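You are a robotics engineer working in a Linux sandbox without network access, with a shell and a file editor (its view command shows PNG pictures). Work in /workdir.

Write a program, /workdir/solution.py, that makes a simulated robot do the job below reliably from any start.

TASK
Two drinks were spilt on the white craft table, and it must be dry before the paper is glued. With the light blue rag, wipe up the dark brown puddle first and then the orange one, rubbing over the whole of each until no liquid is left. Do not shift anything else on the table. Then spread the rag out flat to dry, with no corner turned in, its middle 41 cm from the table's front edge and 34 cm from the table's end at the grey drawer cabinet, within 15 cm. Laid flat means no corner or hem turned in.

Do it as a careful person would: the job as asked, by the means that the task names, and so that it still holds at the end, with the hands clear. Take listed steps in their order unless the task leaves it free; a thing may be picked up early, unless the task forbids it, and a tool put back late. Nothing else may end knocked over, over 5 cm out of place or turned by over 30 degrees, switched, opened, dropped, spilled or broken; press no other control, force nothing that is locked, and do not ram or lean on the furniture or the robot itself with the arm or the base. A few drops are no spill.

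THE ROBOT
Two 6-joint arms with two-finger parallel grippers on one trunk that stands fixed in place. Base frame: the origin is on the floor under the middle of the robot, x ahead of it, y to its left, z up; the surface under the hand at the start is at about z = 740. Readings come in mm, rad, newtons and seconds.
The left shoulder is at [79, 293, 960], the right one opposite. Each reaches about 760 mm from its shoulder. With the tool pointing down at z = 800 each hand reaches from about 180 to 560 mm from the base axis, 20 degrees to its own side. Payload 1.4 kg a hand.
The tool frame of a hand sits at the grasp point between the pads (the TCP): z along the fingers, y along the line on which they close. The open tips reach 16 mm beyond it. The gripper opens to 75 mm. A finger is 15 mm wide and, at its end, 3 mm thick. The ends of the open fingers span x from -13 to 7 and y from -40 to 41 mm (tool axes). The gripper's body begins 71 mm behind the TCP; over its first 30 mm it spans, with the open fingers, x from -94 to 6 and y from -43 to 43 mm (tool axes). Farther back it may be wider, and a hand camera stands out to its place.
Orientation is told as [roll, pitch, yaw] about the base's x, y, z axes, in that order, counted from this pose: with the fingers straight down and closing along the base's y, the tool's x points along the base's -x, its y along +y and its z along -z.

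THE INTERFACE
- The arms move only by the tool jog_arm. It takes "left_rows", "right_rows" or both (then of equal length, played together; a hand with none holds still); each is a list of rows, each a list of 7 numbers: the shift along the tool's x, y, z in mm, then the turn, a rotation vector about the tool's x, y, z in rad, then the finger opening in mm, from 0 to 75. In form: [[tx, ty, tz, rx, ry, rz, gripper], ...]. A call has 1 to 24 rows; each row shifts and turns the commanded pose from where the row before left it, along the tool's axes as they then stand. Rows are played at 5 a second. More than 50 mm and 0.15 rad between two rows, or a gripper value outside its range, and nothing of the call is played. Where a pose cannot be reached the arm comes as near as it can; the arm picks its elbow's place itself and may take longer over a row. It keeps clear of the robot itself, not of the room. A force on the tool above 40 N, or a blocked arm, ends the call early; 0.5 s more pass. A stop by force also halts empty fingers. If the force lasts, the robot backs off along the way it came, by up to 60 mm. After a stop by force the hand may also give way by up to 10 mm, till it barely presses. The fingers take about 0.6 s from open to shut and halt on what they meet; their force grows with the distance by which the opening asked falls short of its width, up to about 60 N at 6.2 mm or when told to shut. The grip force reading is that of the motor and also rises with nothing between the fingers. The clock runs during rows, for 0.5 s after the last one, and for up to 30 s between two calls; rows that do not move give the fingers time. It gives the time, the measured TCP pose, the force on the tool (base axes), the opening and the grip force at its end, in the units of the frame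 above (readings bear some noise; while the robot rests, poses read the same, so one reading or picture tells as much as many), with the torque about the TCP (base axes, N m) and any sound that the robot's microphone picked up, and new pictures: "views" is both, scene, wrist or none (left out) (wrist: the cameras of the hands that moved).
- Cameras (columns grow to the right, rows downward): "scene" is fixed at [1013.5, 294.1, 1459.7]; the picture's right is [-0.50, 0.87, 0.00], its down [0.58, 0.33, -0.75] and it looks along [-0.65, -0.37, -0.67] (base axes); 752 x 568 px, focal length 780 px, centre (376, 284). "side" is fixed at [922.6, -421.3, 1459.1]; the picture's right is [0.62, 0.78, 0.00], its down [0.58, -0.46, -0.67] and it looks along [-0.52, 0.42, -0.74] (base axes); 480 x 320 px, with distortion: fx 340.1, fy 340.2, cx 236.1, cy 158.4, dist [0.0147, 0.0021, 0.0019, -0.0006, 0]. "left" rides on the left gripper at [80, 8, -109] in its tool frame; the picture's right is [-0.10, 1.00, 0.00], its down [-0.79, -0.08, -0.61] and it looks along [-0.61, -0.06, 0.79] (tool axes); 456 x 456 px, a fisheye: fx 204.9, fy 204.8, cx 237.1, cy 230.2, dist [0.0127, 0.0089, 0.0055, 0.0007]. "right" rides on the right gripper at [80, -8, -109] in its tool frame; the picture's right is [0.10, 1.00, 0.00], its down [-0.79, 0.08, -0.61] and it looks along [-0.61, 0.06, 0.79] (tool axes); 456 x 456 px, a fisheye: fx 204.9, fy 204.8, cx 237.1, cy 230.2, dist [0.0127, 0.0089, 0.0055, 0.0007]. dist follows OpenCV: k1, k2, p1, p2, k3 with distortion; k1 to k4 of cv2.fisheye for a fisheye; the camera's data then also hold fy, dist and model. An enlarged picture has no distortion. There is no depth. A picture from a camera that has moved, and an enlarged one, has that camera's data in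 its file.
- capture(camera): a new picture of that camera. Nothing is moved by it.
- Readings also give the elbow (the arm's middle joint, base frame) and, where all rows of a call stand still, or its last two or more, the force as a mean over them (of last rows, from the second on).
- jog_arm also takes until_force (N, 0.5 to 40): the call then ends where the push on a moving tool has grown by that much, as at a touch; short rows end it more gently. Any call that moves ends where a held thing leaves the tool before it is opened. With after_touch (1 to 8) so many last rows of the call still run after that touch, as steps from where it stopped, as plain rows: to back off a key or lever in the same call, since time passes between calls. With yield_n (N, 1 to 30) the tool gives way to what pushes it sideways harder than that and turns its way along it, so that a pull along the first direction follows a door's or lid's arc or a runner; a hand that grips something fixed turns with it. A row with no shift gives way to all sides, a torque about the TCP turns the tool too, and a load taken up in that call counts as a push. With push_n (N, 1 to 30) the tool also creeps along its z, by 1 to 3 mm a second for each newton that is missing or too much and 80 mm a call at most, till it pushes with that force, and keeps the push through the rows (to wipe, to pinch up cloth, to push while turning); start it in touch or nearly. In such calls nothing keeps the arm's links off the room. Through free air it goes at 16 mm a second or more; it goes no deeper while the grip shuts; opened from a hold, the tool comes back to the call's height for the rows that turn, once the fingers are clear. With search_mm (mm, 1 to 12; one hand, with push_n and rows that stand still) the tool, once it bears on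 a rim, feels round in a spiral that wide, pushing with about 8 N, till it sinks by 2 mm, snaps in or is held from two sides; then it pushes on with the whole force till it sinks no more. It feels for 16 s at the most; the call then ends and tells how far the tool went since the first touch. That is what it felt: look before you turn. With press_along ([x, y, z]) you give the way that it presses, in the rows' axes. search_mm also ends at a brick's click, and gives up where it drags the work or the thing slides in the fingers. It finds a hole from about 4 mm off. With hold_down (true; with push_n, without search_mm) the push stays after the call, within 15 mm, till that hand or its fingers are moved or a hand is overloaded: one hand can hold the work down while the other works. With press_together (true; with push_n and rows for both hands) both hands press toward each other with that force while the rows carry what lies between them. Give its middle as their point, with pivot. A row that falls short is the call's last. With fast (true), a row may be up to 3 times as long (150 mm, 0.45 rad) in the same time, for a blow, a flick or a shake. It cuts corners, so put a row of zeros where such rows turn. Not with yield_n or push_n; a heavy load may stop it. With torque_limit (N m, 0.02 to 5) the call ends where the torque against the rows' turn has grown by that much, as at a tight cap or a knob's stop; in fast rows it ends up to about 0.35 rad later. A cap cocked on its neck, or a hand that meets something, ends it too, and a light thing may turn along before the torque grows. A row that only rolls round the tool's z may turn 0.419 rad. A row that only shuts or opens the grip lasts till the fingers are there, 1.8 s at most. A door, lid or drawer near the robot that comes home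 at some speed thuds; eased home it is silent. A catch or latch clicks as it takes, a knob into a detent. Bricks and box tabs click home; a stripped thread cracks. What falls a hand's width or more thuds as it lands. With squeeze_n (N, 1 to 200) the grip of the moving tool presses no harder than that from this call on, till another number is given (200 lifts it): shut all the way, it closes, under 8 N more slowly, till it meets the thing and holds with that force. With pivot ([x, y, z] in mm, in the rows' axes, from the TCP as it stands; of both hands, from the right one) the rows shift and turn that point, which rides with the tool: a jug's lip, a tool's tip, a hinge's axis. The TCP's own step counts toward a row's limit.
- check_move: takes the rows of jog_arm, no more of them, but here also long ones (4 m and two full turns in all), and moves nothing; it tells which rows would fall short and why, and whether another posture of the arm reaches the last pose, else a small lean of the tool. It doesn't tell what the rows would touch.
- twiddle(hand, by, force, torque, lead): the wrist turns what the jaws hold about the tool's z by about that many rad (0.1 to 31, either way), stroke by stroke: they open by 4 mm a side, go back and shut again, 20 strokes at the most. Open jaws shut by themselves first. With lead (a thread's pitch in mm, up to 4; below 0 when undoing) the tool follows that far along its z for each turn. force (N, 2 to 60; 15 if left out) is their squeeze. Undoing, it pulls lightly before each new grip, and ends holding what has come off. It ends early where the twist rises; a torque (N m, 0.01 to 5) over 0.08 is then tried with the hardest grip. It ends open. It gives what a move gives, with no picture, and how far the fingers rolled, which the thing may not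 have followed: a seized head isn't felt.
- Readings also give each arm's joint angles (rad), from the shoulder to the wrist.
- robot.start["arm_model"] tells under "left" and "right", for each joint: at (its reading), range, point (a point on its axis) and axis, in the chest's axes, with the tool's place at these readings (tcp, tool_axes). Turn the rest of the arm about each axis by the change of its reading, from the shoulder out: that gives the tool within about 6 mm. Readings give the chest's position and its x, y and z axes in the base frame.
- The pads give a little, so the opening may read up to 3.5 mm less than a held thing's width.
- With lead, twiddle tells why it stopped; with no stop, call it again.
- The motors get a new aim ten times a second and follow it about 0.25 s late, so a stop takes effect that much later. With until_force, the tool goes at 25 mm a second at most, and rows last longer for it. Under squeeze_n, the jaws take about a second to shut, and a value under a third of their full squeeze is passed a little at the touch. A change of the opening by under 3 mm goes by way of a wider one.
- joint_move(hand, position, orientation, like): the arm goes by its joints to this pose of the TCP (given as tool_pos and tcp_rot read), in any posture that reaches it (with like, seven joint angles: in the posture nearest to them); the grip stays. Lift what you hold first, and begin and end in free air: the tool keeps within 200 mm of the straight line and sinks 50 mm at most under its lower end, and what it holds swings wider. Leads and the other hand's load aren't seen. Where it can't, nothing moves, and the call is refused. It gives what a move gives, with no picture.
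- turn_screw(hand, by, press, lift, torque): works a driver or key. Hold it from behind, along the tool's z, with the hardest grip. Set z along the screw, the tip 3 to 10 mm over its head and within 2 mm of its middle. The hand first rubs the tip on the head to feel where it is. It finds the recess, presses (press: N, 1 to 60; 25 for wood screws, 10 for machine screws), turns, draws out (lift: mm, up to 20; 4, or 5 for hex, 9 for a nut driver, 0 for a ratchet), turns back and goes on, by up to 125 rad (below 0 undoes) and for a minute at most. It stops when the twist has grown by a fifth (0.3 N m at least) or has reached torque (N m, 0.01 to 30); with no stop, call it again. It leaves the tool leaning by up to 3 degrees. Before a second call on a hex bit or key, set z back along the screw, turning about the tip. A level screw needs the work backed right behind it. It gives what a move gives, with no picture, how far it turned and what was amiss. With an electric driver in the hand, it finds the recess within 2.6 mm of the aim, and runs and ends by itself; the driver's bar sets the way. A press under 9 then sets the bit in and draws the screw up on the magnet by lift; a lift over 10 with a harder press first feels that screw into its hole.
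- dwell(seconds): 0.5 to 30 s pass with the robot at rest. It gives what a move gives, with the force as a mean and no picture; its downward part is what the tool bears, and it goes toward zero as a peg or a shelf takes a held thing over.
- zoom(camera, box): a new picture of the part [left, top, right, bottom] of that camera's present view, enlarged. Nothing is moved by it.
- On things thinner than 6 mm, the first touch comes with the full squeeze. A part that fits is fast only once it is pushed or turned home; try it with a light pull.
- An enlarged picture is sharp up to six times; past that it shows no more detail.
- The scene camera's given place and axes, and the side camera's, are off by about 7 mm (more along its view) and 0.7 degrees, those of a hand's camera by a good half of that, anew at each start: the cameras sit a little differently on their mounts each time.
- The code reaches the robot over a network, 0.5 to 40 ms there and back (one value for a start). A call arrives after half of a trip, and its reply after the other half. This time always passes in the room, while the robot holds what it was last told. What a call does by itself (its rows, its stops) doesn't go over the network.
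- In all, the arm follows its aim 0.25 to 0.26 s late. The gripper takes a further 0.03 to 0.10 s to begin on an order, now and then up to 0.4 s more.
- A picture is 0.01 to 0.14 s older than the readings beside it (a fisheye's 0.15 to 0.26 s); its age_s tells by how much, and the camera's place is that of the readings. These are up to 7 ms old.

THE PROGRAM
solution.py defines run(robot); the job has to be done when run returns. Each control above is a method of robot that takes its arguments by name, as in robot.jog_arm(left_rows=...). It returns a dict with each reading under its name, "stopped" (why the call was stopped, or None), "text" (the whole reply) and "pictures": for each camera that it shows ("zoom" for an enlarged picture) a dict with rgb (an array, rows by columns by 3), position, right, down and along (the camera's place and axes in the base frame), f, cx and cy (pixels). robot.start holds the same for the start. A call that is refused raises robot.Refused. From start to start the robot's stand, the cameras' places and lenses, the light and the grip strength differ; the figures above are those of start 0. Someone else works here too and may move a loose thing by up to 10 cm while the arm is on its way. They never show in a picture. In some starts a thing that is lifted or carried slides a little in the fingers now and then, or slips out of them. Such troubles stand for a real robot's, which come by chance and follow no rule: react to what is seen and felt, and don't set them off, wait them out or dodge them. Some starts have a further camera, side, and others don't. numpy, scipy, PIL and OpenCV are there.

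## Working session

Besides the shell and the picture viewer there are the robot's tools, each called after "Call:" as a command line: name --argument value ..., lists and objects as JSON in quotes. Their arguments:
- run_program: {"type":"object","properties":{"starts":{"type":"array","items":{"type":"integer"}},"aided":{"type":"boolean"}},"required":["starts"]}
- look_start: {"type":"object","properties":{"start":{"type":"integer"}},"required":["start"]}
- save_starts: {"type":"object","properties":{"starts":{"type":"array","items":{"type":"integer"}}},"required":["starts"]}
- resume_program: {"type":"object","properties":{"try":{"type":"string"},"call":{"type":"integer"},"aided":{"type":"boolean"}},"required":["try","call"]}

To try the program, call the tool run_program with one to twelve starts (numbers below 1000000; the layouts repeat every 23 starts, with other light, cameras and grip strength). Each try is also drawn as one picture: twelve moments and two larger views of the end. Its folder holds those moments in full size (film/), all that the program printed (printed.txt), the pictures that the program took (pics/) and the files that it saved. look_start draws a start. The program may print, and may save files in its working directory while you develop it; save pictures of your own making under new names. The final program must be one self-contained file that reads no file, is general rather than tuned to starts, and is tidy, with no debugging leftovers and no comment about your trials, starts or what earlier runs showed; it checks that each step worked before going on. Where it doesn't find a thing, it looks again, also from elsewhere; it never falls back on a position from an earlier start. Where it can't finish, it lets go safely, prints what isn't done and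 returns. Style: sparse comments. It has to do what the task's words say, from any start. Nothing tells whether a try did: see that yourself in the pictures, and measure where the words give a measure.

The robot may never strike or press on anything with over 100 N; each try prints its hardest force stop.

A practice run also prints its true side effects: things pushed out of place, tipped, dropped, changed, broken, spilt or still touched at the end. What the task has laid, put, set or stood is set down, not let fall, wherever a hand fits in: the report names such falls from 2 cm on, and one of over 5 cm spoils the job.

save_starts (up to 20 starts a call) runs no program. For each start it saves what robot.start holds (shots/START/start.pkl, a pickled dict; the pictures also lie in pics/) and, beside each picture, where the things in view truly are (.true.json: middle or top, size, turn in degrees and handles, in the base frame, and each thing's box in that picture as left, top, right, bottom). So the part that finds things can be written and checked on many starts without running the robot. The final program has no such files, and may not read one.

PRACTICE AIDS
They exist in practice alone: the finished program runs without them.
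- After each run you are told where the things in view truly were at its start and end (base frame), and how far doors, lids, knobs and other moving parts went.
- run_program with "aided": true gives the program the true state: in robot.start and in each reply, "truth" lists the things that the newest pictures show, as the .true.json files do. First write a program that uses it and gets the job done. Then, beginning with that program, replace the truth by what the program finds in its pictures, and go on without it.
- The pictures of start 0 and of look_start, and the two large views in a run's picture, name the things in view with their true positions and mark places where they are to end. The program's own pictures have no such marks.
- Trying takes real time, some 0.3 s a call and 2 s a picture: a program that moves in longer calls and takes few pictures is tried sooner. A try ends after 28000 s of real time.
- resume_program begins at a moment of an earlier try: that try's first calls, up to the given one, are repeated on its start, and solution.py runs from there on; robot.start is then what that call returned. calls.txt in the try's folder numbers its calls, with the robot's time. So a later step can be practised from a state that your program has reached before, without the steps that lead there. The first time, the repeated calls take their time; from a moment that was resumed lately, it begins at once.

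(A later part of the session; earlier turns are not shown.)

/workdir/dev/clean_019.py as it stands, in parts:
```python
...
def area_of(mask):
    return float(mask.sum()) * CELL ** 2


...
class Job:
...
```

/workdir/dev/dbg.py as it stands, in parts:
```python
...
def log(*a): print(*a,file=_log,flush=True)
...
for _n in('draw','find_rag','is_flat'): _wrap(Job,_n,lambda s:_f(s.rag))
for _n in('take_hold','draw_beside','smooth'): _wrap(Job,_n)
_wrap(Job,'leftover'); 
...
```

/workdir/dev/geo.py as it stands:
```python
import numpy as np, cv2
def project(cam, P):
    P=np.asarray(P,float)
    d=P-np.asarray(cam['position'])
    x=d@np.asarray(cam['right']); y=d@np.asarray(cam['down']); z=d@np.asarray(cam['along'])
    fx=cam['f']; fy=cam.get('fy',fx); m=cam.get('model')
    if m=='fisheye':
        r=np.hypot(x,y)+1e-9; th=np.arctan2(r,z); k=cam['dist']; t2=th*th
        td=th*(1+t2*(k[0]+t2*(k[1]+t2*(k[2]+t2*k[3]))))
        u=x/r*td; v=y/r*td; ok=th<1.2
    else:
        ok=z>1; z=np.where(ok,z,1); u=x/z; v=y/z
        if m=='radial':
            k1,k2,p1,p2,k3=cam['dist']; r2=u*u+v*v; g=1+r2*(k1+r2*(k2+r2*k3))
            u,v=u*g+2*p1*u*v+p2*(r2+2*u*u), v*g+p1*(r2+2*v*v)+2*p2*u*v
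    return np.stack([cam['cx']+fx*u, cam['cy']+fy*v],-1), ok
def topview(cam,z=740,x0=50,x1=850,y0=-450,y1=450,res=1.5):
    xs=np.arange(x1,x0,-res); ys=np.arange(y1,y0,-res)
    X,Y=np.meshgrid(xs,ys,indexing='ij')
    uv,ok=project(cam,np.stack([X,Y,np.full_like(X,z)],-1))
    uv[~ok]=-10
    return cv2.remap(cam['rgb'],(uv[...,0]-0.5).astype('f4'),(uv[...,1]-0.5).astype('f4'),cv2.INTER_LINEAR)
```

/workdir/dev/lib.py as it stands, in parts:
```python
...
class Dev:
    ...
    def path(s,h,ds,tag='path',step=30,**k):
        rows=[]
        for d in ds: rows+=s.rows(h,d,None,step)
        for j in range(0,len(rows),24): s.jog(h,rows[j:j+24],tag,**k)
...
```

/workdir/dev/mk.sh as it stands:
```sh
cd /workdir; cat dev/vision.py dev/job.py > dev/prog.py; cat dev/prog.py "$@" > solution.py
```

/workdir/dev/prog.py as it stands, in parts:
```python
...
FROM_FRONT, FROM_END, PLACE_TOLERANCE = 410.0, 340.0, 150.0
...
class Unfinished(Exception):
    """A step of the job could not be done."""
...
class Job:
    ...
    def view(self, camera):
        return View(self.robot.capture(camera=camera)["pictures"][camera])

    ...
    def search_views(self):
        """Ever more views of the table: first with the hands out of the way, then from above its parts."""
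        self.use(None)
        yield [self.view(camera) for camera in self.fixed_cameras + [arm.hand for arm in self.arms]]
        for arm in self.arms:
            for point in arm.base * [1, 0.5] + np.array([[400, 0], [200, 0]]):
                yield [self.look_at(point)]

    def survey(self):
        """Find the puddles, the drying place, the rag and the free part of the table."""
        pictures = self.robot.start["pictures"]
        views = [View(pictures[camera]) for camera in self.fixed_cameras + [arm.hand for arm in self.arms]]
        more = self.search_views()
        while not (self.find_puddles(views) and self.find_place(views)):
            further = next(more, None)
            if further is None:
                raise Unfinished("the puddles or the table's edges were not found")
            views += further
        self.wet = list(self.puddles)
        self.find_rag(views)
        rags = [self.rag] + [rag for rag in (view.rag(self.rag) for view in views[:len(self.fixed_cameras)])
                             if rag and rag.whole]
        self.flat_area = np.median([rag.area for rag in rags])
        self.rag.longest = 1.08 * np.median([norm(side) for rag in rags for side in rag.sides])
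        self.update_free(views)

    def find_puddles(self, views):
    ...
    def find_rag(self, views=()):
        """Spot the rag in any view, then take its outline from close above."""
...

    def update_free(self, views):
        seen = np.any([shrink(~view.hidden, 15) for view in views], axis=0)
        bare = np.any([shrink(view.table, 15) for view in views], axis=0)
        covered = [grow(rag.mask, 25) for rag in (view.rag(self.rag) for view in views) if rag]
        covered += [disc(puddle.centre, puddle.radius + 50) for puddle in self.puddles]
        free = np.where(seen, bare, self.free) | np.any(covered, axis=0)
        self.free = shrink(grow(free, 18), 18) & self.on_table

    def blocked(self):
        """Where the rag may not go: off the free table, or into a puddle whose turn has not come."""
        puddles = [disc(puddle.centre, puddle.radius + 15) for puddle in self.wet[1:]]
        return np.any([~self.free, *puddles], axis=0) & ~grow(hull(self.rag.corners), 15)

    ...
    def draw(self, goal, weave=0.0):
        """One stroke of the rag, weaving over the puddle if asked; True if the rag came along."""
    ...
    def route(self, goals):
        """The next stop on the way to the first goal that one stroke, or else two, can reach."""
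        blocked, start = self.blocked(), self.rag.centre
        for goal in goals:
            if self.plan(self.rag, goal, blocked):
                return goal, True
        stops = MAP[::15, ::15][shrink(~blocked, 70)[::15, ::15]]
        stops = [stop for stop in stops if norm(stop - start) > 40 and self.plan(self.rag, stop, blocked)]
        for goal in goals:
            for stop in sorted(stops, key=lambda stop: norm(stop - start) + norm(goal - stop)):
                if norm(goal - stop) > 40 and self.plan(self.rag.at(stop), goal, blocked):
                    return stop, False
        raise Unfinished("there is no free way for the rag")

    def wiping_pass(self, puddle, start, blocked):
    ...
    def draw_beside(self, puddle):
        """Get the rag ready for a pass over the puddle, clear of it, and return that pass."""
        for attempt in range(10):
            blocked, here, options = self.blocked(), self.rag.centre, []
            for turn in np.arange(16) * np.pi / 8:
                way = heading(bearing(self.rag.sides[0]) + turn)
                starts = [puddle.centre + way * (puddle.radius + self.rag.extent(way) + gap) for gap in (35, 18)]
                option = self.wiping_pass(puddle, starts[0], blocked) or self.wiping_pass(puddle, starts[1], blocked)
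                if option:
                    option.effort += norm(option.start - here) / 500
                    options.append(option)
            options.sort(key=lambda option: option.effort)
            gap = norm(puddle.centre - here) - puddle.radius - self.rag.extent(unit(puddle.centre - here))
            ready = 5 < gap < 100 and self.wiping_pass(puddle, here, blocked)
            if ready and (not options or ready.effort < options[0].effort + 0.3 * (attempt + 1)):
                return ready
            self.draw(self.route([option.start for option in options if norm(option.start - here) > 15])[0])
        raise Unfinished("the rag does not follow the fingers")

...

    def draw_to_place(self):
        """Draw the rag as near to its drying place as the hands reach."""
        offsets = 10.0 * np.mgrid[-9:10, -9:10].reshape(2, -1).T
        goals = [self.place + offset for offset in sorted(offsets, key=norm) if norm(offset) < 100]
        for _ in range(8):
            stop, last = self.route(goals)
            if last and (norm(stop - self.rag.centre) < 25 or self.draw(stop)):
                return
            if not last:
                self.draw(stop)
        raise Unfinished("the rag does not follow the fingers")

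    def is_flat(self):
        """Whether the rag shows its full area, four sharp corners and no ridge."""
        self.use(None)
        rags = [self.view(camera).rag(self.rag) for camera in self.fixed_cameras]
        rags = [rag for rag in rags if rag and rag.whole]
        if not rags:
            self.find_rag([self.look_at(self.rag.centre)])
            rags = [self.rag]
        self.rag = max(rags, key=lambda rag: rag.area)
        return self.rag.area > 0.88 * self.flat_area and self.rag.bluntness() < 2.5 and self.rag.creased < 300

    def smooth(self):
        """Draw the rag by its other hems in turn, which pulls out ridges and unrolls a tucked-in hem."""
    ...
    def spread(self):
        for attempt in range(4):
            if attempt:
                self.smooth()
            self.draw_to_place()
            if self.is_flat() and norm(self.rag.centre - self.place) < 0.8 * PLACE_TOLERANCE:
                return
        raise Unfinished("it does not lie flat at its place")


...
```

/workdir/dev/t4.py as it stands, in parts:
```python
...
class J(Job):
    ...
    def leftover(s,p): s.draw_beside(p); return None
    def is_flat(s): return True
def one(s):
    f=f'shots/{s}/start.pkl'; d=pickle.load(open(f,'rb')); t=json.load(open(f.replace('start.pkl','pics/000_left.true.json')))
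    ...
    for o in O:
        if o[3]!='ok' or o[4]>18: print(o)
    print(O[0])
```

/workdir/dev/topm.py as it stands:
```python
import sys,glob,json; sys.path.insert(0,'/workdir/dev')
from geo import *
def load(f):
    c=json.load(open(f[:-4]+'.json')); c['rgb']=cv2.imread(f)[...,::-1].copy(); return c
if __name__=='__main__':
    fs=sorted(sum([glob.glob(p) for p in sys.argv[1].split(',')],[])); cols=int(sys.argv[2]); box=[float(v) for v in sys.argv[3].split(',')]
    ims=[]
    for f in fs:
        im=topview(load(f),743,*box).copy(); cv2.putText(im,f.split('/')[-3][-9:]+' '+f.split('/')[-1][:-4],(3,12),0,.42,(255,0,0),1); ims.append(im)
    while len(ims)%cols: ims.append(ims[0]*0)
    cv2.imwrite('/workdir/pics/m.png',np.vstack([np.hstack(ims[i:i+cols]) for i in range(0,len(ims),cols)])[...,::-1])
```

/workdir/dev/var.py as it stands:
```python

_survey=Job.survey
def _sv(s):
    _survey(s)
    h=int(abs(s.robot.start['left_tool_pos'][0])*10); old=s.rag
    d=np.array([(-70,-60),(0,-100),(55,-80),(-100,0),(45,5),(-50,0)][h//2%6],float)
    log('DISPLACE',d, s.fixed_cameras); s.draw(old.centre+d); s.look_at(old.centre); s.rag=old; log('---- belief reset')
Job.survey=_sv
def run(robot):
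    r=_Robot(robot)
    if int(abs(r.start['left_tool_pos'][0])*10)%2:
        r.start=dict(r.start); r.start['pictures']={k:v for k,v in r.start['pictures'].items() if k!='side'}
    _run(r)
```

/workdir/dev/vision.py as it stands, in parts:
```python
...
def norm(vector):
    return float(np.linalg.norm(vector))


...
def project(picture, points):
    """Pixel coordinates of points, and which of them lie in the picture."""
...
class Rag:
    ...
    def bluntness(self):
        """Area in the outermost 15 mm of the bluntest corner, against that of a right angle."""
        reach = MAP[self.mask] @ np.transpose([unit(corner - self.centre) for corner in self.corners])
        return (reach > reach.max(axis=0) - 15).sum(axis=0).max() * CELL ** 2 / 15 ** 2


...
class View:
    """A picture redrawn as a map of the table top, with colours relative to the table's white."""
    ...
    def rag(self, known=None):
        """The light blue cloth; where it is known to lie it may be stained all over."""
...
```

Call:
run_program --starts '[31001,31002,31003,31004,31005,31006,31007,31008,31009,31010,31011,31012]'

```text
start 31001: the program ran to its end; ended at 171 s after 133 calls; force stops 0; side effects: none; picture: runs/019_start31001/film.png
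truly, at the start (base frame, mm): blue rag middle [489.0, 216.0, 743.0]; left of the table top [535.0, -30.0, 740.0], turned -90.0 degrees; decoupage glue lid middle [483.0, -552.0, 832.0], turned -110.0 degrees; pine shelf block middle [662.0, 225.0, 749.0], turned -94.0 degrees; decoupage glue jar middle [483.0, -552.0, 788.0], turned -110.0 degrees; long gingham paper middle [639.0, -432.0, 745.0]
truly, at the end (base frame, mm): blue rag middle [560.0, -48.0, 743.0]; left of the table top [535.0, -30.0, 740.0], turned -90.0 degrees; decoupage glue lid middle [483.0, -552.0, 832.0], turned -110.0 degrees; decoupage glue jar middle [483.0, -552.0, 788.0], turned -110.0 degrees; pine shelf block middle [662.0, 225.0, 749.0], turned -94.0 degrees; long gingham paper middle [639.0, -432.0, 745.0]
truly, parts that move: brayer roller turns from 0 (shut) to 360 (open) degrees: -0.3 at the start, -0.3 to -0.3 on the way, -0.3 at the end
Both puddles are wiped up and the rag lies flat at its place.

start 31002: the program ran to its end; ended at 185 s after 132 calls; force stops 0; side effects: none; picture: runs/019_start31002/film.png
truly, at the start (base frame, mm): blue rag middle [489.0, 216.0, 743.0]; left of the table top [535.0, -30.0, 740.0], turned -90.0 degrees; pine shelf block middle [662.0, 225.0, 749.0], turned -94.0 degrees
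truly, at the end (base frame, mm): blue rag middle [565.0, -41.0, 743.0]; left of the table top [535.0, -30.0, 740.0], turned -90.0 degrees; decoupage glue lid middle [483.0, -552.0, 832.0], turned -110.0 degrees; decoupage glue jar middle [483.0, -552.0, 788.0], turned -110.0 degrees; pine shelf block middle [662.0, 225.0, 749.0], turned -94.0 degrees; long gingham paper middle [639.0, -432.0, 745.0]
truly, parts that move: brayer roller turns from 0 (shut) to 360 (open) degrees: -0.3 at the start, -0.3 to -0.3 on the way, -0.3 at the end
Both puddles are wiped up and the rag lies flat at its place.

start 31003: the program ran to its end; ended at 173 s after 132 calls; force stops 0; side effects: none; picture: runs/019_start31003/film.png
truly, at the start (base frame, mm): blue rag middle [489.0, 216.0, 743.0]; left of the table top [535.0, -30.0, 740.0], turned -90.0 degrees; pine shelf block middle [662.0, 225.0, 749.0], turned -94.0 degrees; decoupage glue lid middle [483.0, -552.0, 832.0], turned -110.0 degrees; long gingham paper middle [639.0, -432.0, 745.0]; decoupage glue jar middle [483.0, -552.0, 788.0], turned -110.0 degrees
truly, at the end (base frame, mm): blue rag middle [528.0, -40.0, 743.0]; left of the table top [535.0, -30.0, 740.0], turned -90.0 degrees; decoupage glue lid middle [483.0, -552.0, 832.0], turned -110.0 degrees; decoupage glue jar middle [483.0, -552.0, 788.0], turned -110.0 degrees; pine shelf block middle [662.0, 225.0, 749.0], turned -94.0 degrees; long gingham paper middle [639.0, -432.0, 745.0]
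truly, parts that move: brayer roller turns from 0 (shut) to 360 (open) degrees: -0.3 at the start, -0.3 to -0.3 on the way, -0.3 at the end
Both puddles are wiped up and the rag lies flat at its place.

start 31004: the program ran to its end; ended at 202 s after 148 calls; force stops 0; side effects: none; picture: runs/019_start31004/film.png
truly, at the start (base frame, mm): blue rag middle [539.0, 216.0, 743.0]; left of the table top [585.0, -30.0, 740.0], turned -90.0 degrees
truly, at the end (base frame, mm): blue rag middle [570.0, -62.0, 743.0]; left of the table top [585.0, -30.0, 740.0], turned -90.0 degrees; decoupage glue lid middle [533.0, -552.0, 832.0], turned -110.0 degrees; decoupage glue jar middle [533.0, -552.0, 788.0], turned -110.0 degrees
truly, parts that move: brayer roller turns from 0 (shut) to 360 (open) degrees: -0.3 at the start, -0.3 to -0.3 on the way, -0.3 at the end
Both puddles are wiped up and the rag lies flat at its place.

start 31005: the program ran to its end; ended at 180 s after 137 calls; force stops 0; side effects: none; picture: runs/019_start31005/film.png
truly, at the start (base frame, mm): blue rag middle [489.0, 266.0, 743.0]; left of the table top [535.0, 20.0, 740.0], turned -90.0 degrees; pine shelf block middle [662.0, 275.0, 749.0], turned -94.0 degrees; decoupage glue lid middle [483.0, -502.0, 832.0], turned -110.0 degrees
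truly, at the end (base frame, mm): blue rag middle [528.0, -21.0, 743.0]; left of the table top [535.0, 20.0, 740.0], turned -90.0 degrees; decoupage glue lid middle [483.0, -502.0, 832.0], turned -110.0 degrees; decoupage glue jar middle [483.0, -502.0, 788.0], turned -110.0 degrees; long gingham paper middle [639.0, -382.0, 745.0]; pine shelf block middle [662.0, 275.0, 749.0], turned -94.0 degrees
truly, parts that move: brayer roller turns from 0 (shut) to 360 (open) degrees: -0.3 at the start, -0.3 to -0.3 on the way, -0.3 at the end
Both puddles are wiped up and the rag lies flat at its place.

start 31006: the program ran to its end; ended at 176 s after 132 calls; force stops 0; side effects: none; picture: runs/019_start31006/film.png
truly, at the start (base frame, mm): blue rag middle [489.0, 216.0, 743.0]; left of the table top [535.0, -30.0, 740.0], turned -90.0 degrees; pine shelf block middle [662.0, 225.0, 749.0], turned -94.0 degrees
truly, at the end (base frame, mm): blue rag middle [553.0, -41.0, 743.0]; left of the table top [535.0, -30.0, 740.0], turned -90.0 degrees; decoupage glue lid middle [483.0, -552.0, 832.0], turned -110.0 degrees; decoupage glue jar middle [483.0, -552.0, 788.0], turned -110.0 degrees; pine shelf block middle [662.0, 225.0, 749.0], turned -94.0 degrees; long gingham paper middle [639.0, -432.0, 745.0]
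truly, parts that move: brayer roller turns from 0 (shut) to 360 (open) degrees: -0.3 at the start, -0.3 to -0.3 on the way, -0.3 at the end
Both puddles are wiped up and the rag lies flat at its place.

start 31007: the program ran to its end; ended at 194 s after 151 calls; force stops 0; side effects: none; picture: runs/019_start31007/film.png
truly, at the start (base frame, mm): blue rag middle [539.0, 216.0, 743.0]; left of the table top [585.0, -30.0, 740.0], turned -90.0 degrees
truly, at the end (base frame, mm): blue rag middle [523.0, -43.0, 743.0]; left of the table top [585.0, -30.0, 740.0], turned -90.0 degrees; decoupage glue lid middle [533.0, -552.0, 832.0], turned -110.0 degrees; decoupage glue jar middle [533.0, -552.0, 788.0], turned -110.0 degrees
Both puddles are wiped up and the rag lies flat at its place.

start 31008: the program ran to its end; ended at 267 s after 215 calls; force stops 0; side effects: none; picture: runs/019_start31008/film.png
truly, at the start (base frame, mm): blue rag middle [489.0, 266.0, 743.0]; left of the table top [535.0, 20.0, 740.0], turned -90.0 degrees
truly, at the end (base frame, mm): blue rag middle [550.0, 57.0, 743.0]; left of the table top [535.0, 20.0, 740.0], turned -90.0 degrees; decoupage glue lid middle [483.0, -502.0, 832.0], turned -110.0 degrees; decoupage glue jar middle [483.0, -502.0, 788.0], turned -110.0 degrees; long gingham paper middle [639.0, -382.0, 745.0]; pine shelf block middle [662.0, 275.0, 749.0], turned -94.0 degrees
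truly, parts that move: brayer roller turns from 0 (shut) to 360 (open) degrees: -0.3 at the start, -0.3 to -0.3 on the way, -0.3 at the end
Both puddles are wiped up and the rag lies flat at its place.

start 31009: the program ran to its end; ended at 178 s after 132 calls; force stops 0; side effects: none; picture: runs/019_start31009/film.png
truly, at the start (base frame, mm): blue rag middle [489.0, 216.0, 743.0]; left of the table top [535.0, -30.0, 740.0], turned -90.0 degrees; pine shelf block middle [662.0, 225.0, 749.0], turned -94.0 degrees
truly, at the end (base frame, mm): blue rag middle [549.0, -31.0, 743.0]; left of the table top [535.0, -30.0, 740.0], turned -90.0 degrees; decoupage glue lid middle [483.0, -552.0, 832.0], turned -110.0 degrees; decoupage glue jar middle [483.0, -552.0, 788.0], turned -110.0 degrees; pine shelf block middle [662.0, 225.0, 749.0], turned -94.0 degrees; long gingham paper middle [639.0, -432.0, 745.0]
truly, parts that move: brayer roller turns from 0 (shut) to 360 (open) degrees: -0.3 at the start, -0.3 to -0.3 on the way, -0.3 at the end
Both puddles are wiped up and the rag lies flat at its place.

start 31010: the program ran to its end; ended at 195 s after 144 calls; force stops 0; side effects: none; picture: runs/019_start31010/film.png
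truly, at the start (base frame, mm): blue rag middle [539.0, 216.0, 743.0]; left of the table top [585.0, -30.0, 740.0], turned -90.0 degrees; decoupage glue lid middle [533.0, -552.0, 832.0], turned -110.0 degrees
truly, at the end (base frame, mm): blue rag middle [556.0, -47.0, 743.0]; left of the table top [585.0, -30.0, 740.0], turned -90.0 degrees; decoupage glue lid middle [533.0, -552.0, 832.0], turned -110.0 degrees; decoupage glue jar middle [533.0, -552.0, 788.0], turned -110.0 degrees
truly, parts that move: brayer roller turns from 0 (shut) to 360 (open) degrees: -0.3 at the start, -0.3 to -0.3 on the way, -0.3 at the end
Both puddles are wiped up and the rag lies flat at its place.

start 31011: the program ran to its end; ended at 170 s after 133 calls; force stops 0; side effects: none; picture: runs/019_start31011/film.png
truly, at the start (base frame, mm): blue rag middle [489.0, 266.0, 743.0]; left of the table top [535.0, 20.0, 740.0], turned -90.0 degrees; pine shelf block middle [662.0, 275.0, 749.0], turned -94.0 degrees
truly, at the end (base frame, mm): blue rag middle [490.0, -14.0, 743.0]; left of the table top [535.0, 20.0, 740.0], turned -90.0 degrees; decoupage glue lid middle [483.0, -502.0, 832.0], turned -110.0 degrees; decoupage glue jar middle [483.0, -502.0, 788.0], turned -110.0 degrees; pine shelf block middle [662.0, 275.0, 749.0], turned -94.0 degrees; long gingham paper middle [639.0, -382.0, 745.0]
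Both puddles are wiped up and the rag lies flat at its place.

start 31012: the program ran to its end; ended at 180 s after 132 calls; force stops 0; side effects: none; picture: runs/019_start31012/film.png
truly, at the start (base frame, mm): blue rag middle [489.0, 216.0, 743.0]; left of the table top [535.0, -30.0, 740.0], turned -90.0 degrees; pine shelf block middle [662.0, 225.0, 749.0], turned -94.0 degrees
truly, at the end (base frame, mm): blue rag middle [550.0, -27.0, 743.0]; left of the table top [535.0, -30.0, 740.0], turned -90.0 degrees; decoupage glue lid middle [483.0, -552.0, 832.0], turned -110.0 degrees; decoupage glue jar middle [483.0, -552.0, 788.0], turned -110.0 degrees; pine shelf block middle [662.0, 225.0, 749.0], turned -94.0 degrees; long gingham paper middle [639.0, -432.0, 745.0]
truly, parts that move: brayer roller turns from 0 (shut) to 360 (open) degrees: -0.3 at the start, -0.3 to -0.3 on the way, -0.3 at the end
Both puddles are wiped up and the rag lies flat at its place.
```

```bash
cd /workdir; cat dev/ends.py; python3 dev/ends.py 'runs/019*' 4; ls runs/019_start31008 runs/019_start31008/film; head -5 runs/019_start31008/calls.txt | cut -c1-200
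```

```text
import sys,glob; sys.path.insert(0,'dev')
from vision import *
from topm import load
# top views of last scene (or side) picture in each run
ims=[]
for d in sorted(sum([glob.glob(p) for p in sys.argv[1].split(',')],[])):
    cam=sys.argv[3] if len(sys.argv)>3 else 'scene'
    f=sorted(glob.glob(d+f'/pics/*{cam}.png'))[-1]; p=load(f)
    g=np.stack(np.meshgrid(np.arange(700,230,-1.15),np.arange(200,-230,-1.15),indexing='ij'),-1)
    c,r,s=project(p,np.dstack([g,np.full(g.shape[:2],743)]))
    im=cv2.remap(p['rgb'],c,r,cv2.INTER_CUBIC); cv2.putText(im,d.split('/')[-1]+' '+f.split('/')[-1],(3,12),0,.42,(255,0,0),1); ims.append(im)
cols=int(sys.argv[2])
while len(ims)%cols: ims.append(ims[0]*0)
cv2.imwrite('/workdir/pics/m.png',np.vstack([np.hstack(ims[i:i+cols]) for i in range(0,len(ims),cols)])[...,::-1])
runs/019_start31008:
calls.txt
film
film.png
pics
printed.txt
solution.py

runs/019_start31008/film:
00_0s.png
01_18s.png
02_40s.png
03_57s.png
04_75s.png
05_96s.png
06_116s.png
07_151s.png
08_174s.png
09_205s.png
10_241s.png
11_267s.png
1 4.5 s jog_arm
2 6.5 s jog_arm
3 6.5 s capture
4 9.7 s jog_arm
5 9.7 s capture
```

View /workdir/pics/m.png

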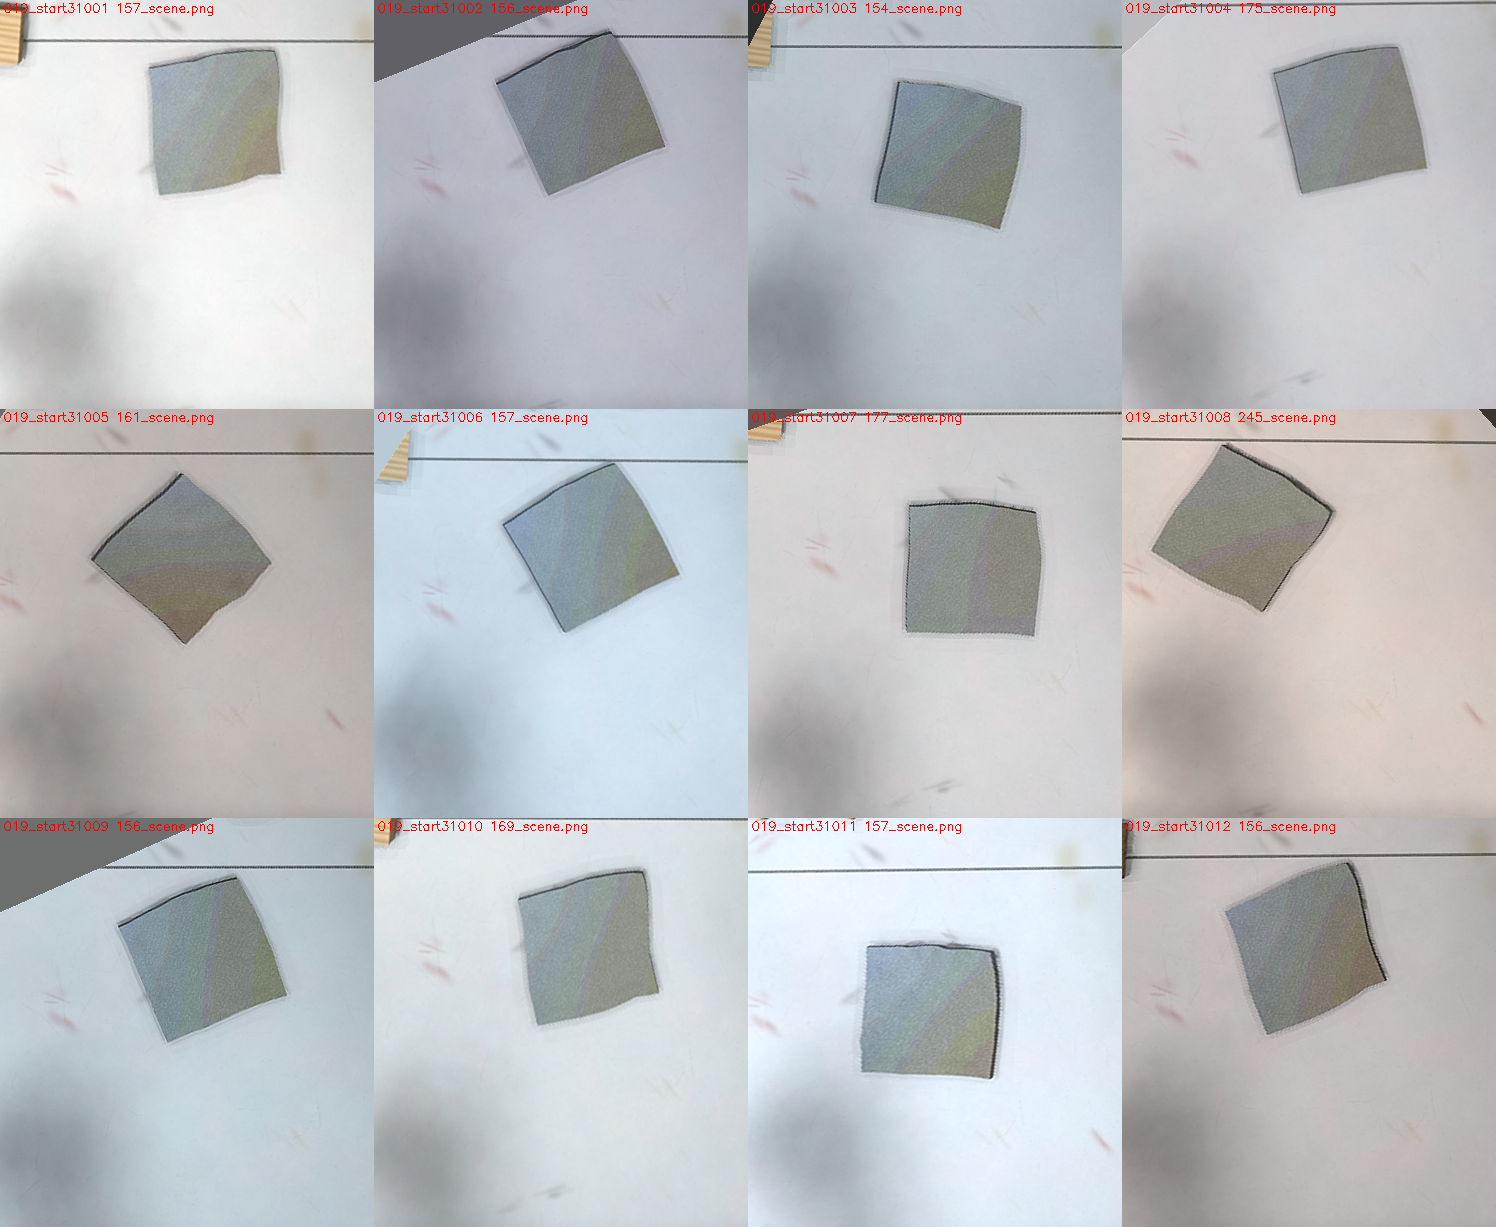

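View /workdir/runs/019_start31008/film.png

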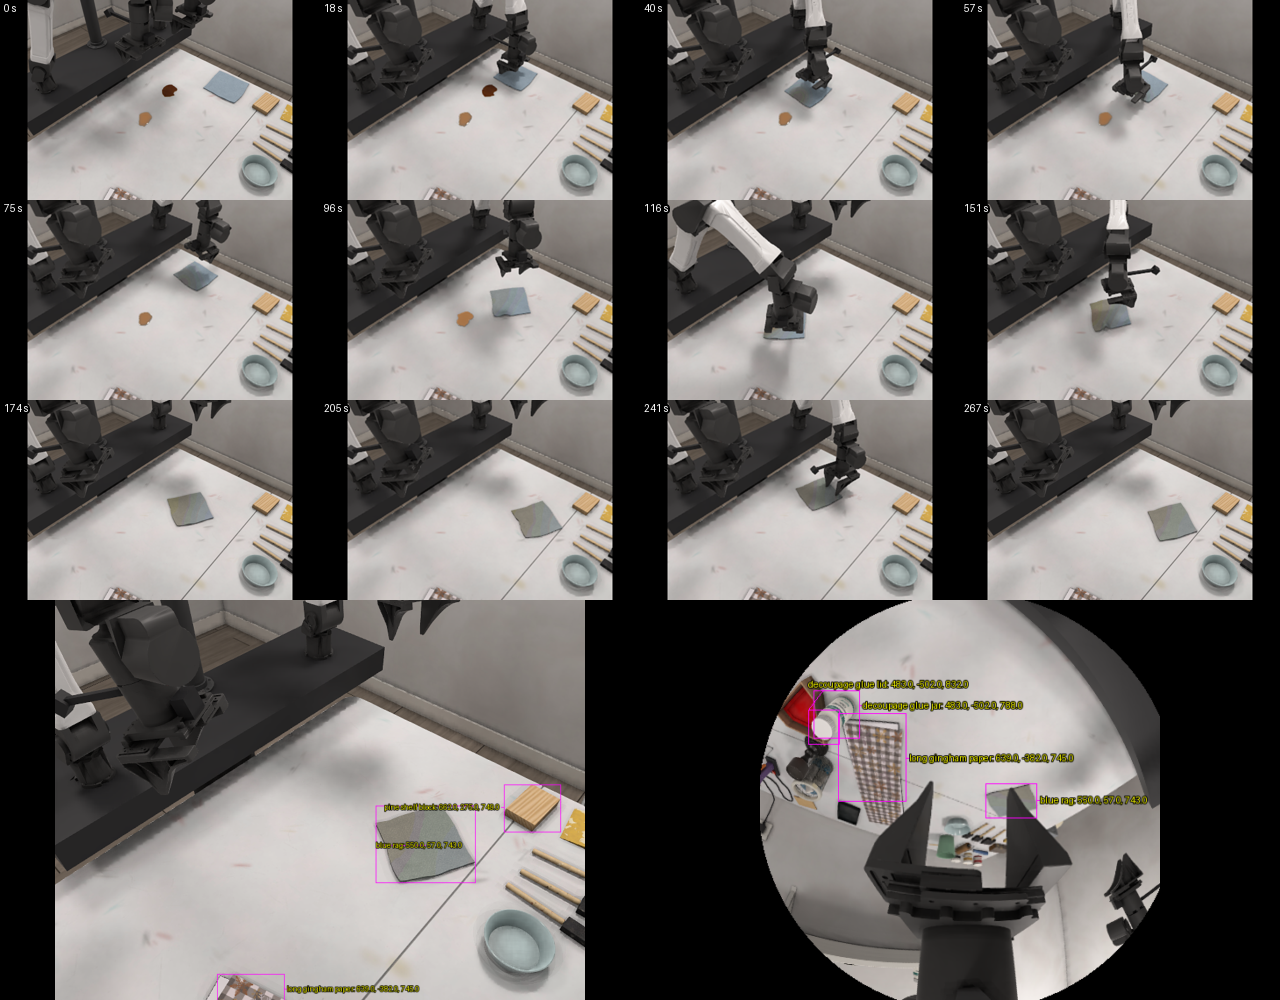

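```bash
cd /workdir && cat > dev/ends2.py <<'EOF'
import sys,glob; sys.path.insert(0,'dev')
from vision import *
from topm import load
ims=[]
for d in sorted(sum([glob.glob(p) for p in sys.argv[1].split(',')],[])):
    k=int(sys.argv[3]) if len(sys.argv)>3 else -1
    f=sorted(glob.glob(d+'/pics/*scene.png'))[k]; p=load(f); v=View(p)
    known=Rag(np.array([[-75,-75],[75,-75],[75,75],[-75,75.]])+[545,-10],None,True,0,170)
    r=v.rag(known); r0=View(load(sorted(glob.glob(d+'/pics/*scene.png'))[0])).rag()
    print(d[5:],f[-13:],'area ratio %.2f'%(r.area/r0.area) if r0 else None,'sides',np.linalg.norm(r.sides,axis=1)[:2].round(),'blunt %.2f'%r.bluntness(),'creased',r.creased,r.whole)
    g=np.stack(np.meshgrid(np.arange(115,-115,-.62),np.arange(115,-115,-.62),indexing='ij'),-1)+r.centre
    c,rr,s=project(p,np.dstack([g,np.full(g.shape[:2],743)]))
    im=cv2.remap(p['rgb'],c,rr,cv2.INTER_CUBIC); cv2.putText(im,d.split('/')[-1]+' '+f.split('/')[-1],(3,12),0,.42,(255,0,0),1); ims.append(im)
cols=int(sys.argv[2])
while len(ims)%cols: ims.append(ims[0]*0)
cv2.imwrite('/workdir/pics/m.png',np.vstack([np.hstack(ims[i:i+cols]) for i in range(0,len(ims),cols)])[...,::-1])
EOF
ls runs/019_start31008/pics | grep -E 'scene.png|side.png|zoom.png' | tr '\n' ' '; python3 dev/ends2.py 'runs/019_start31008' 1 -2; cp pics/m.png pics/m2.png; python3 dev/ends2.py 'runs/019*' 4
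```

```text
000_scene.png 000_side.png 071_scene.png 072_side.png 073_zoom.png 147_scene.png 148_side.png 149_zoom.png 155_scene.png 156_side.png 192_scene.png 193_side.png 245_scene.png 246_side.png 019_start31008 192_scene.png area ratio 0.92 sides [151. 146.] blunt 1.76 creased 0.0 True
019_start31001 157_scene.png area ratio 0.95 sides [148. 154.] blunt 1.56 creased 0.0 True
019_start31002 156_scene.png area ratio 0.94 sides [148. 143.] blunt 1.71 creased 0.0 True
019_start31003 154_scene.png area ratio 1.07 sides [150. 145.] blunt 1.78 creased 0.0 True
019_start31004 175_scene.png area ratio 1.02 sides [150. 148.] blunt 1.65 creased 0.0 True
019_start31005 161_scene.png area ratio 1.08 sides [146. 150.] blunt 1.72 creased 0.0 True
019_start31006 157_scene.png area ratio 1.04 sides [150. 148.] blunt 1.56 creased 0.0 True
019_start31007 177_scene.png area ratio 0.96 sides [151. 146.] blunt 1.67 creased 0.0 True
019_start31008 245_scene.png area ratio 0.95 sides [153. 149.] blunt 1.90 creased 0.0 True
019_start31009 156_scene.png area ratio 0.95 sides [149. 147.] blunt 1.88 creased 0.0 True
019_start31010 169_scene.png area ratio 0.94 sides [150. 154.] blunt 1.58 creased 0.0 True
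019_start31011 157_scene.png area ratio 0.95 sides [152. 146.] blunt 2.15 creased 0.0 True
019_start31012 156_scene.png area ratio 0.93 sides [155. 154.] blunt 1.81 creased 0.0 True
```

View /workdir/pics/m.png

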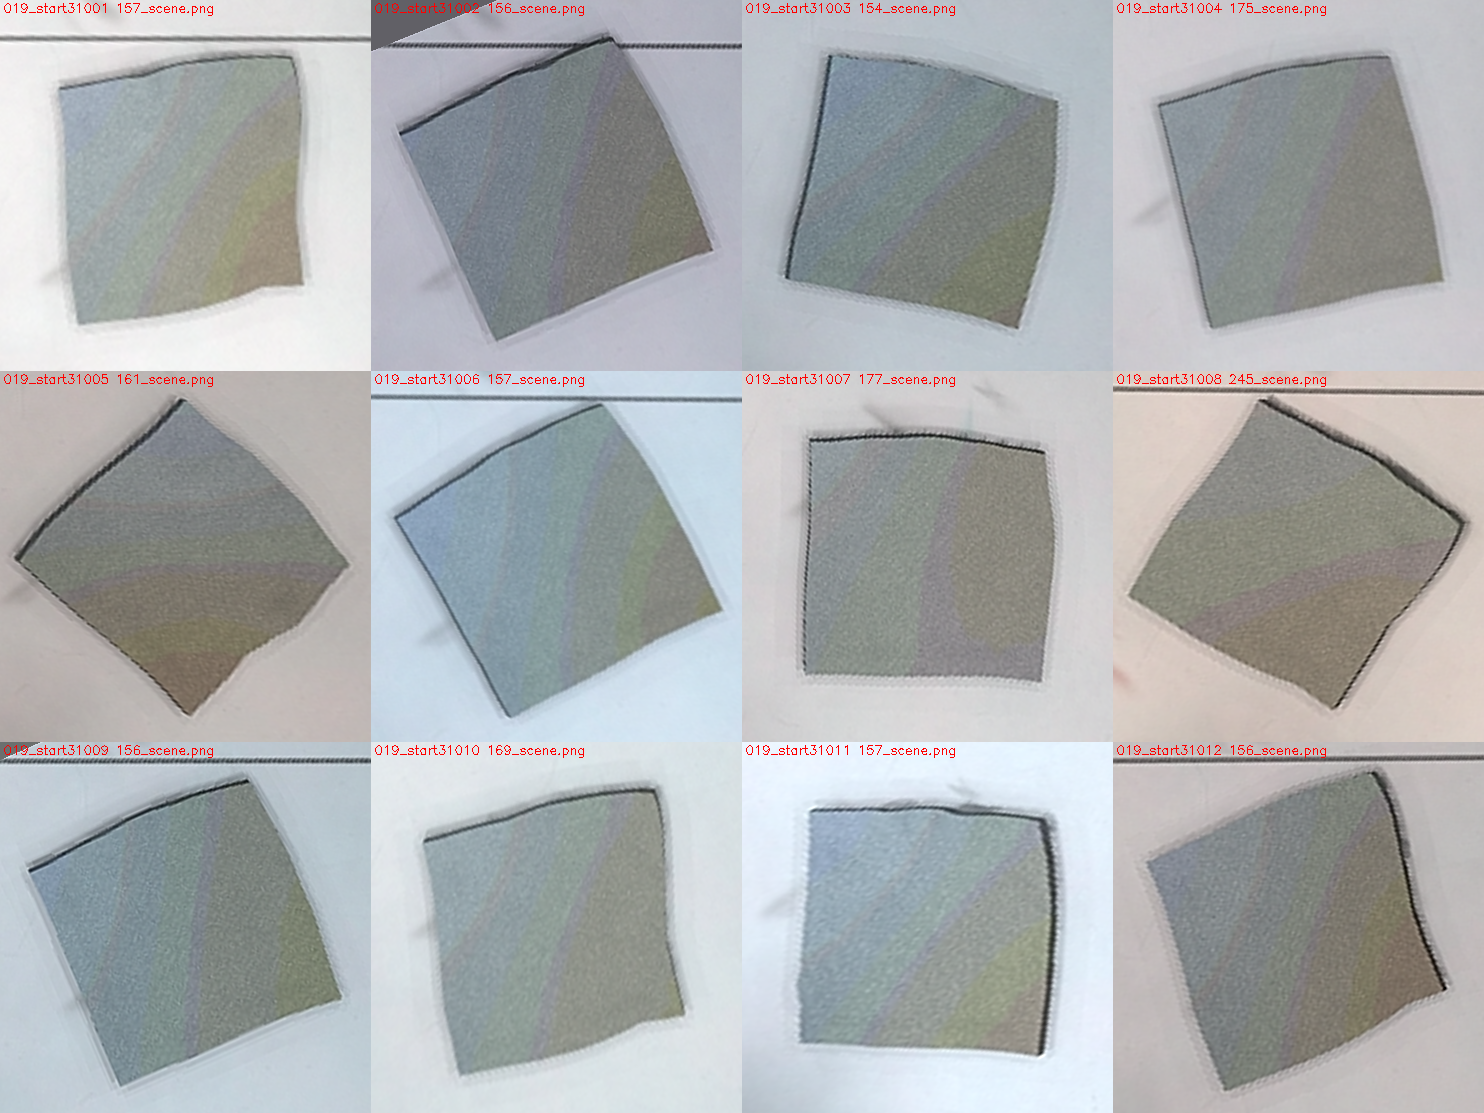

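View /workdir/pics/m2.png

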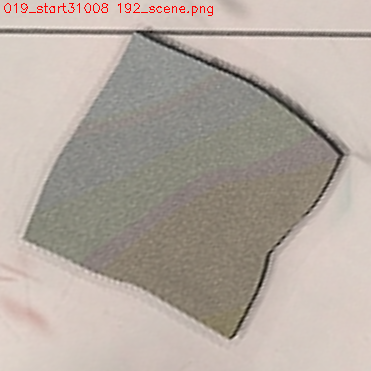

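```bash
cd /workdir && cat > dev/t6.py <<'EOF'
import sys,glob; sys.path.insert(0,'dev')
from vision import *
from topm import load
for d in sorted(sum([glob.glob(p) for p in sys.argv[1].split(',')],[])):
    fs=sorted(glob.glob(d+'/pics/*scene.png')+glob.glob(d+'/pics/*side.png'))
    first=[f for f in fs if f.split('/')[-1].startswith('000')]
    h=[f for f in sorted(glob.glob(d+'/pics/*left.png')) if not f.split('/')[-1].startswith('000')][0]
    r0=[View(load(f)).rag() for f in first+[h]]
    print(d[5:],'start',[(round(r.area/100),r.whole) if r else None for r in r0],end=' ')
    z=sorted(glob.glob(d+'/pics/*zoom.png'))[-1]
    for f in [f for f in fs if f>z]:
        known=Rag(np.array([[-75,-75],[75,-75],[75,75],[-75,75.]])+[545,10],None,True,0,165)
        r=View(load(f)).rag(known)
        print('|',f.split('/')[-1][:7],*( (round(r.area/100),'b%.1f'%r.bluntness(),int(r.creased),'W'*r.whole) if r else ('-',)),end=' ')
    print()
EOF
python3 dev/t6.py 'runs/019*,runs/018*,runs/015*'
```

```text
015_start10 start [(234, True), (217, False), (246, True)] | 186_sce 227 b2.2 0 W | 187_sid 221 b1.7 0 W 
015_start11 start [(233, True), (240, True), (239, True)] | 174_sce 222 b1.8 32 W | 175_sid 233 b1.9 4 W 
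015_start12 start [(240, False), (231, False), (241, True)] | 156_sce 225 b1.4 0 W | 157_sid 235 b1.6 100 W 
015_start13 start [(202, False), (228, True), (244, True)] | 155_sce 219 b1.8 16 W | 156_sid 216 b1.9 28 W 
015_start14 start [(231, True), (214, False), (229, True)] | 156_sce 226 b1.6 0 W | 157_sid 225 b1.7 16 W 
015_start15 start [(208, False), (236, True), (227, True)] | 157_sce 222 b1.8 0 W | 158_sid 225 b1.8 8 W 
015_start16 start [(236, True), (239, True), (251, True)] | 155_sce 193 b1.5 0 W | 156_sid 228 b1.8 8 W 
015_start17 start [(228, True), (218, False), (236, True)] | 158_sce 219 b1.7 0 W | 159_sid 224 b1.9 0 W 
015_start4 start [(232, True), (222, False), (261, True)] | 161_sce 220 b1.9 48 W | 162_sid - 
015_start6 start [(234, True), (235, True), (238, True)] 
015_start8 start [(231, True), (207, False), (234, True)] | 155_sce 216 b1.4 0 W | 156_sid 220 b1.7 44 W 
015_start9 start [(242, True), (219, False), (233, True)] | 156_sce 227 b1.6 0 W | 157_sid 222 b1.7 0 W 
018_start104 start [(236, True), (213, False), (248, True)] | 154_sce 227 b2.1 0 W | 155_sid 224 b2.0 0 W 
018_start11 start [(233, True), (240, True), (239, True)] | 173_sce 221 b2.1 0 W | 174_sid 234 b2.0 0 W 
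018_start12 start [(240, False), (231, False), (243, True)] | 158_sce 225 b1.6 0 W | 159_sid 234 b1.6 116 W 
018_start4 start [(232, True), (222, False), (259, True)] | 162_sce 222 b1.8 0 W | 163_sid - 
018_start6 start [(234, True), (235, True), (236, True)] | 197_sce 221 b1.9 0 W | 198_sid 227 b2.1 0 W 
018_start8 start [(231, True), (207, False), (233, True)] | 156_sce 216 b1.8 0 W | 157_sid 225 b1.8 4 W 
019_start31001 start [(231, True), (235, True), (221, True)] | 157_sce 220 b1.6 0 W | 158_sid 223 b1.8 4 W 
019_start31002 start [(233, False), (235, True), (239, True)] | 156_sce 218 b1.7 0 W | 157_sid 226 b2.0 4 W 
019_start31003 start [(206, False), (233, True), (264, True)] | 154_sce 221 b1.8 0 W | 155_sid 224 b1.7 216 W 
019_start31004 start [(221, False), (236, True), (259, True)] | 175_sce 226 b1.7 0 W | 176_sid 225 b2.0 0 W 
019_start31005 start [(198, False), (233, True), (254, True)] | 161_sce 214 b1.7 0 W | 162_sid 223 b1.8 24 W 
019_start31006 start [(220, False), (240, True), (244, True)] | 157_sce 229 b1.6 0 W | 158_sid 229 b1.9 0 W 
019_start31007 start [(233, True), (240, True), (240, True)] | 177_sce 225 b1.7 0 W | 178_sid 232 b2.0 0 W 
019_start31008 start [(235, True), (208, False), (265, True)] | 155_sce 226 b1.9 0 W | 156_sid 226 b2.0 0 W | 192_sce 217 b1.8 0 W | 193_sid 215 b2.2 0 W | 245_sce 223 b1.9 0 W | 246_sid 220 b1.8 0 W 
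019_start31009 start [(238, True), (235, True), (241, True)] | 156_sce 226 b1.9 0 W | 157_sid 227 b1.9 40 W 
019_start31010 start [(235, True), (217, False), (237, True)] | 169_sce 221 b1.6 0 W | 170_sid 221 b1.9 0 W 
019_start31011 start [(239, True), (226, False), (247, True)] | 157_sce 227 b2.2 0 W | 158_sid 226 b1.9 84 W 
019_start31012 start [(249, True), (238, True), (244, True)] | 156_sce 232 b1.8 0 W | 157_sid 223 b1.7 0 W 
```

```bash
cd /workdir && python3 - <<'EOF'
p='dev/job.py'; s=open(p).read()
def rep(a,b,n=1):
    global s
    assert s.count(a)==n,(a,s.count(a))
    s=s.replace(a,b)
rep('''        rags = [self.rag] + [rag for rag in (view.rag(self.rag) for view in views[:len(self.fixed_cameras)])
                             if rag and rag.whole]
        self.flat_area = np.median([rag.area for rag in rags])
        self.rag.longest = 1.08 * np.median([norm(side) for rag in rags for side in rag.sides])
        self.update_free(views)
''','''        self.measure_rag(views[:len(self.fixed_cameras)])
        self.update_free(views)
''')
rep('''    def update_free(self, views):
''','''    def measure_rag(self, views):
        """The size of the flat rag; the fixed cameras give it more truly than a hand's does."""
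        rags = [rag for rag in (view.rag(self.rag) for view in views) if rag and rag.whole]
        self.flat_area = np.mean([rag.area for rag in rags]) if rags else 0.92 * self.rag.area
        self.rag.longest = 1.08 * np.median([norm(side) for rag in rags + [self.rag] for side in rag.sides])

    def update_free(self, views):
''')
rep('''        """The next stop on the way to the first goal that one stroke, or else two, can reach."""''',
'''        """The next stop on the way to the first goal that one stroke, or else two, can reach; None if there is none."""''')
rep("                return goal, True\n","                return goal\n")
rep('''                    return stop, False
        raise Unfinished("there is no free way for the rag")
''','''                    return stop
        return None
''')
rep('''            self.draw(self.route([option.start for option in options if norm(option.start - here) > 15])[0])
''','''            stop = self.route([option.start for option in options if norm(option.start - here) > 15])
            if stop is not None:
                self.draw(stop)
            elif ready:
                return ready
            elif attempt < 2:
                self.look_again()
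            else:
                raise Unfinished("there is no free way for the rag")
''')
rep('''    def blocked(self):
''','''    def look_again(self):
        views = next(self.search_views())
        self.find_rag(views)
        self.update_free(views)

    def blocked(self):
''')
a=s.index("    def draw_to_place("); b=s.index("    def is_flat(")
s=s[:a]+'''    def draw_to_place(self):
        """Draw the rag as near to its drying place as the hands reach."""
        offsets = sorted(10.0 * np.mgrid[-9:10, -9:10].reshape(2, -1).T, key=norm)
        for within in (55, 55, 55, 85, 85, 85):
            if norm(self.rag.centre - self.place) < within + 15:
                return
            stop = self.route([self.place + offset for offset in offsets if norm(offset) < within])
            if stop is None:
                self.look_again()
            else:
                self.draw(stop)

'''+s[b:]
rep('''        for attempt in range(4):
            if attempt:
                self.smooth()
            self.draw_to_place()
            if self.is_flat() and norm(self.rag.centre - self.place) < 0.8 * PLACE_TOLERANCE:
                return
''','''        flat = True
        for _ in range(4):
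            if not flat:
                self.smooth()
            self.draw_to_place()
            flat = self.is_flat()
            if flat and norm(self.rag.centre - self.place) < 0.7 * PLACE_TOLERANCE:
                return
''')
open(p,'w').write(s)
p='dev/t4.py'; s=open(p).read()
rep("    def is_flat(s): return True","    def is_flat(s): return True\n    def look_again(s): s.log.append('LOOK')")
rep("if o[3]!='ok' or o[4]>18","if o[3]!='ok' or o[4]>18 or 'LOOK' in o[7]")
open(p,'w').write(s)
p='dev/dbg.py'; s=open(p).read()
rep("('take_hold','draw_beside','smooth')","('take_hold','draw_beside','smooth','look_again')")
open(p,'w').write(s)
EOF
cat dev/vision.py dev/job.py > dev/prog.py; awk 'length>120' dev/prog.py; time python3 dev/t4.py 15 0,1,2,3,6,9,100,104,5000,5001
```

```text
150 fail 0 strokes [10. 13. 15. 18.] dist [34.  61.1 97. ] cpu [ 2.3 18.3]
(0, [585.0, -30.0], [0.0, -0.0], 'ok', 17, 97, 12.7, 'l[358, 172] l[368, 27] l[355, 172] lw[368, 26] l[321, 164] l[336, -34] r[293, -101] r[353, 0] r[400, -145] r[319, -45] rw[407, -161] r[300, -230] r[360, -295] r[443, -297] r[480, -10] r[540, -160] r[510, -100]', array([510., -92.]))
real	6m8.818s
user	9m52.286s
sys	0m1.405s
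```

```bash
cd /workdir; cat > dev/var2.py <<'EOF'

_wipe=Job.wipe
def _wp(s):
    _wipe(s); a=area_of(s.free); s.look_again(); log('free',a/100,area_of(s.free)/100)
Job.wipe=_wp
EOF
sh dev/mk.sh dev/dbg.py dev/var2.py dev/var.py
```

```text
(no output)
```

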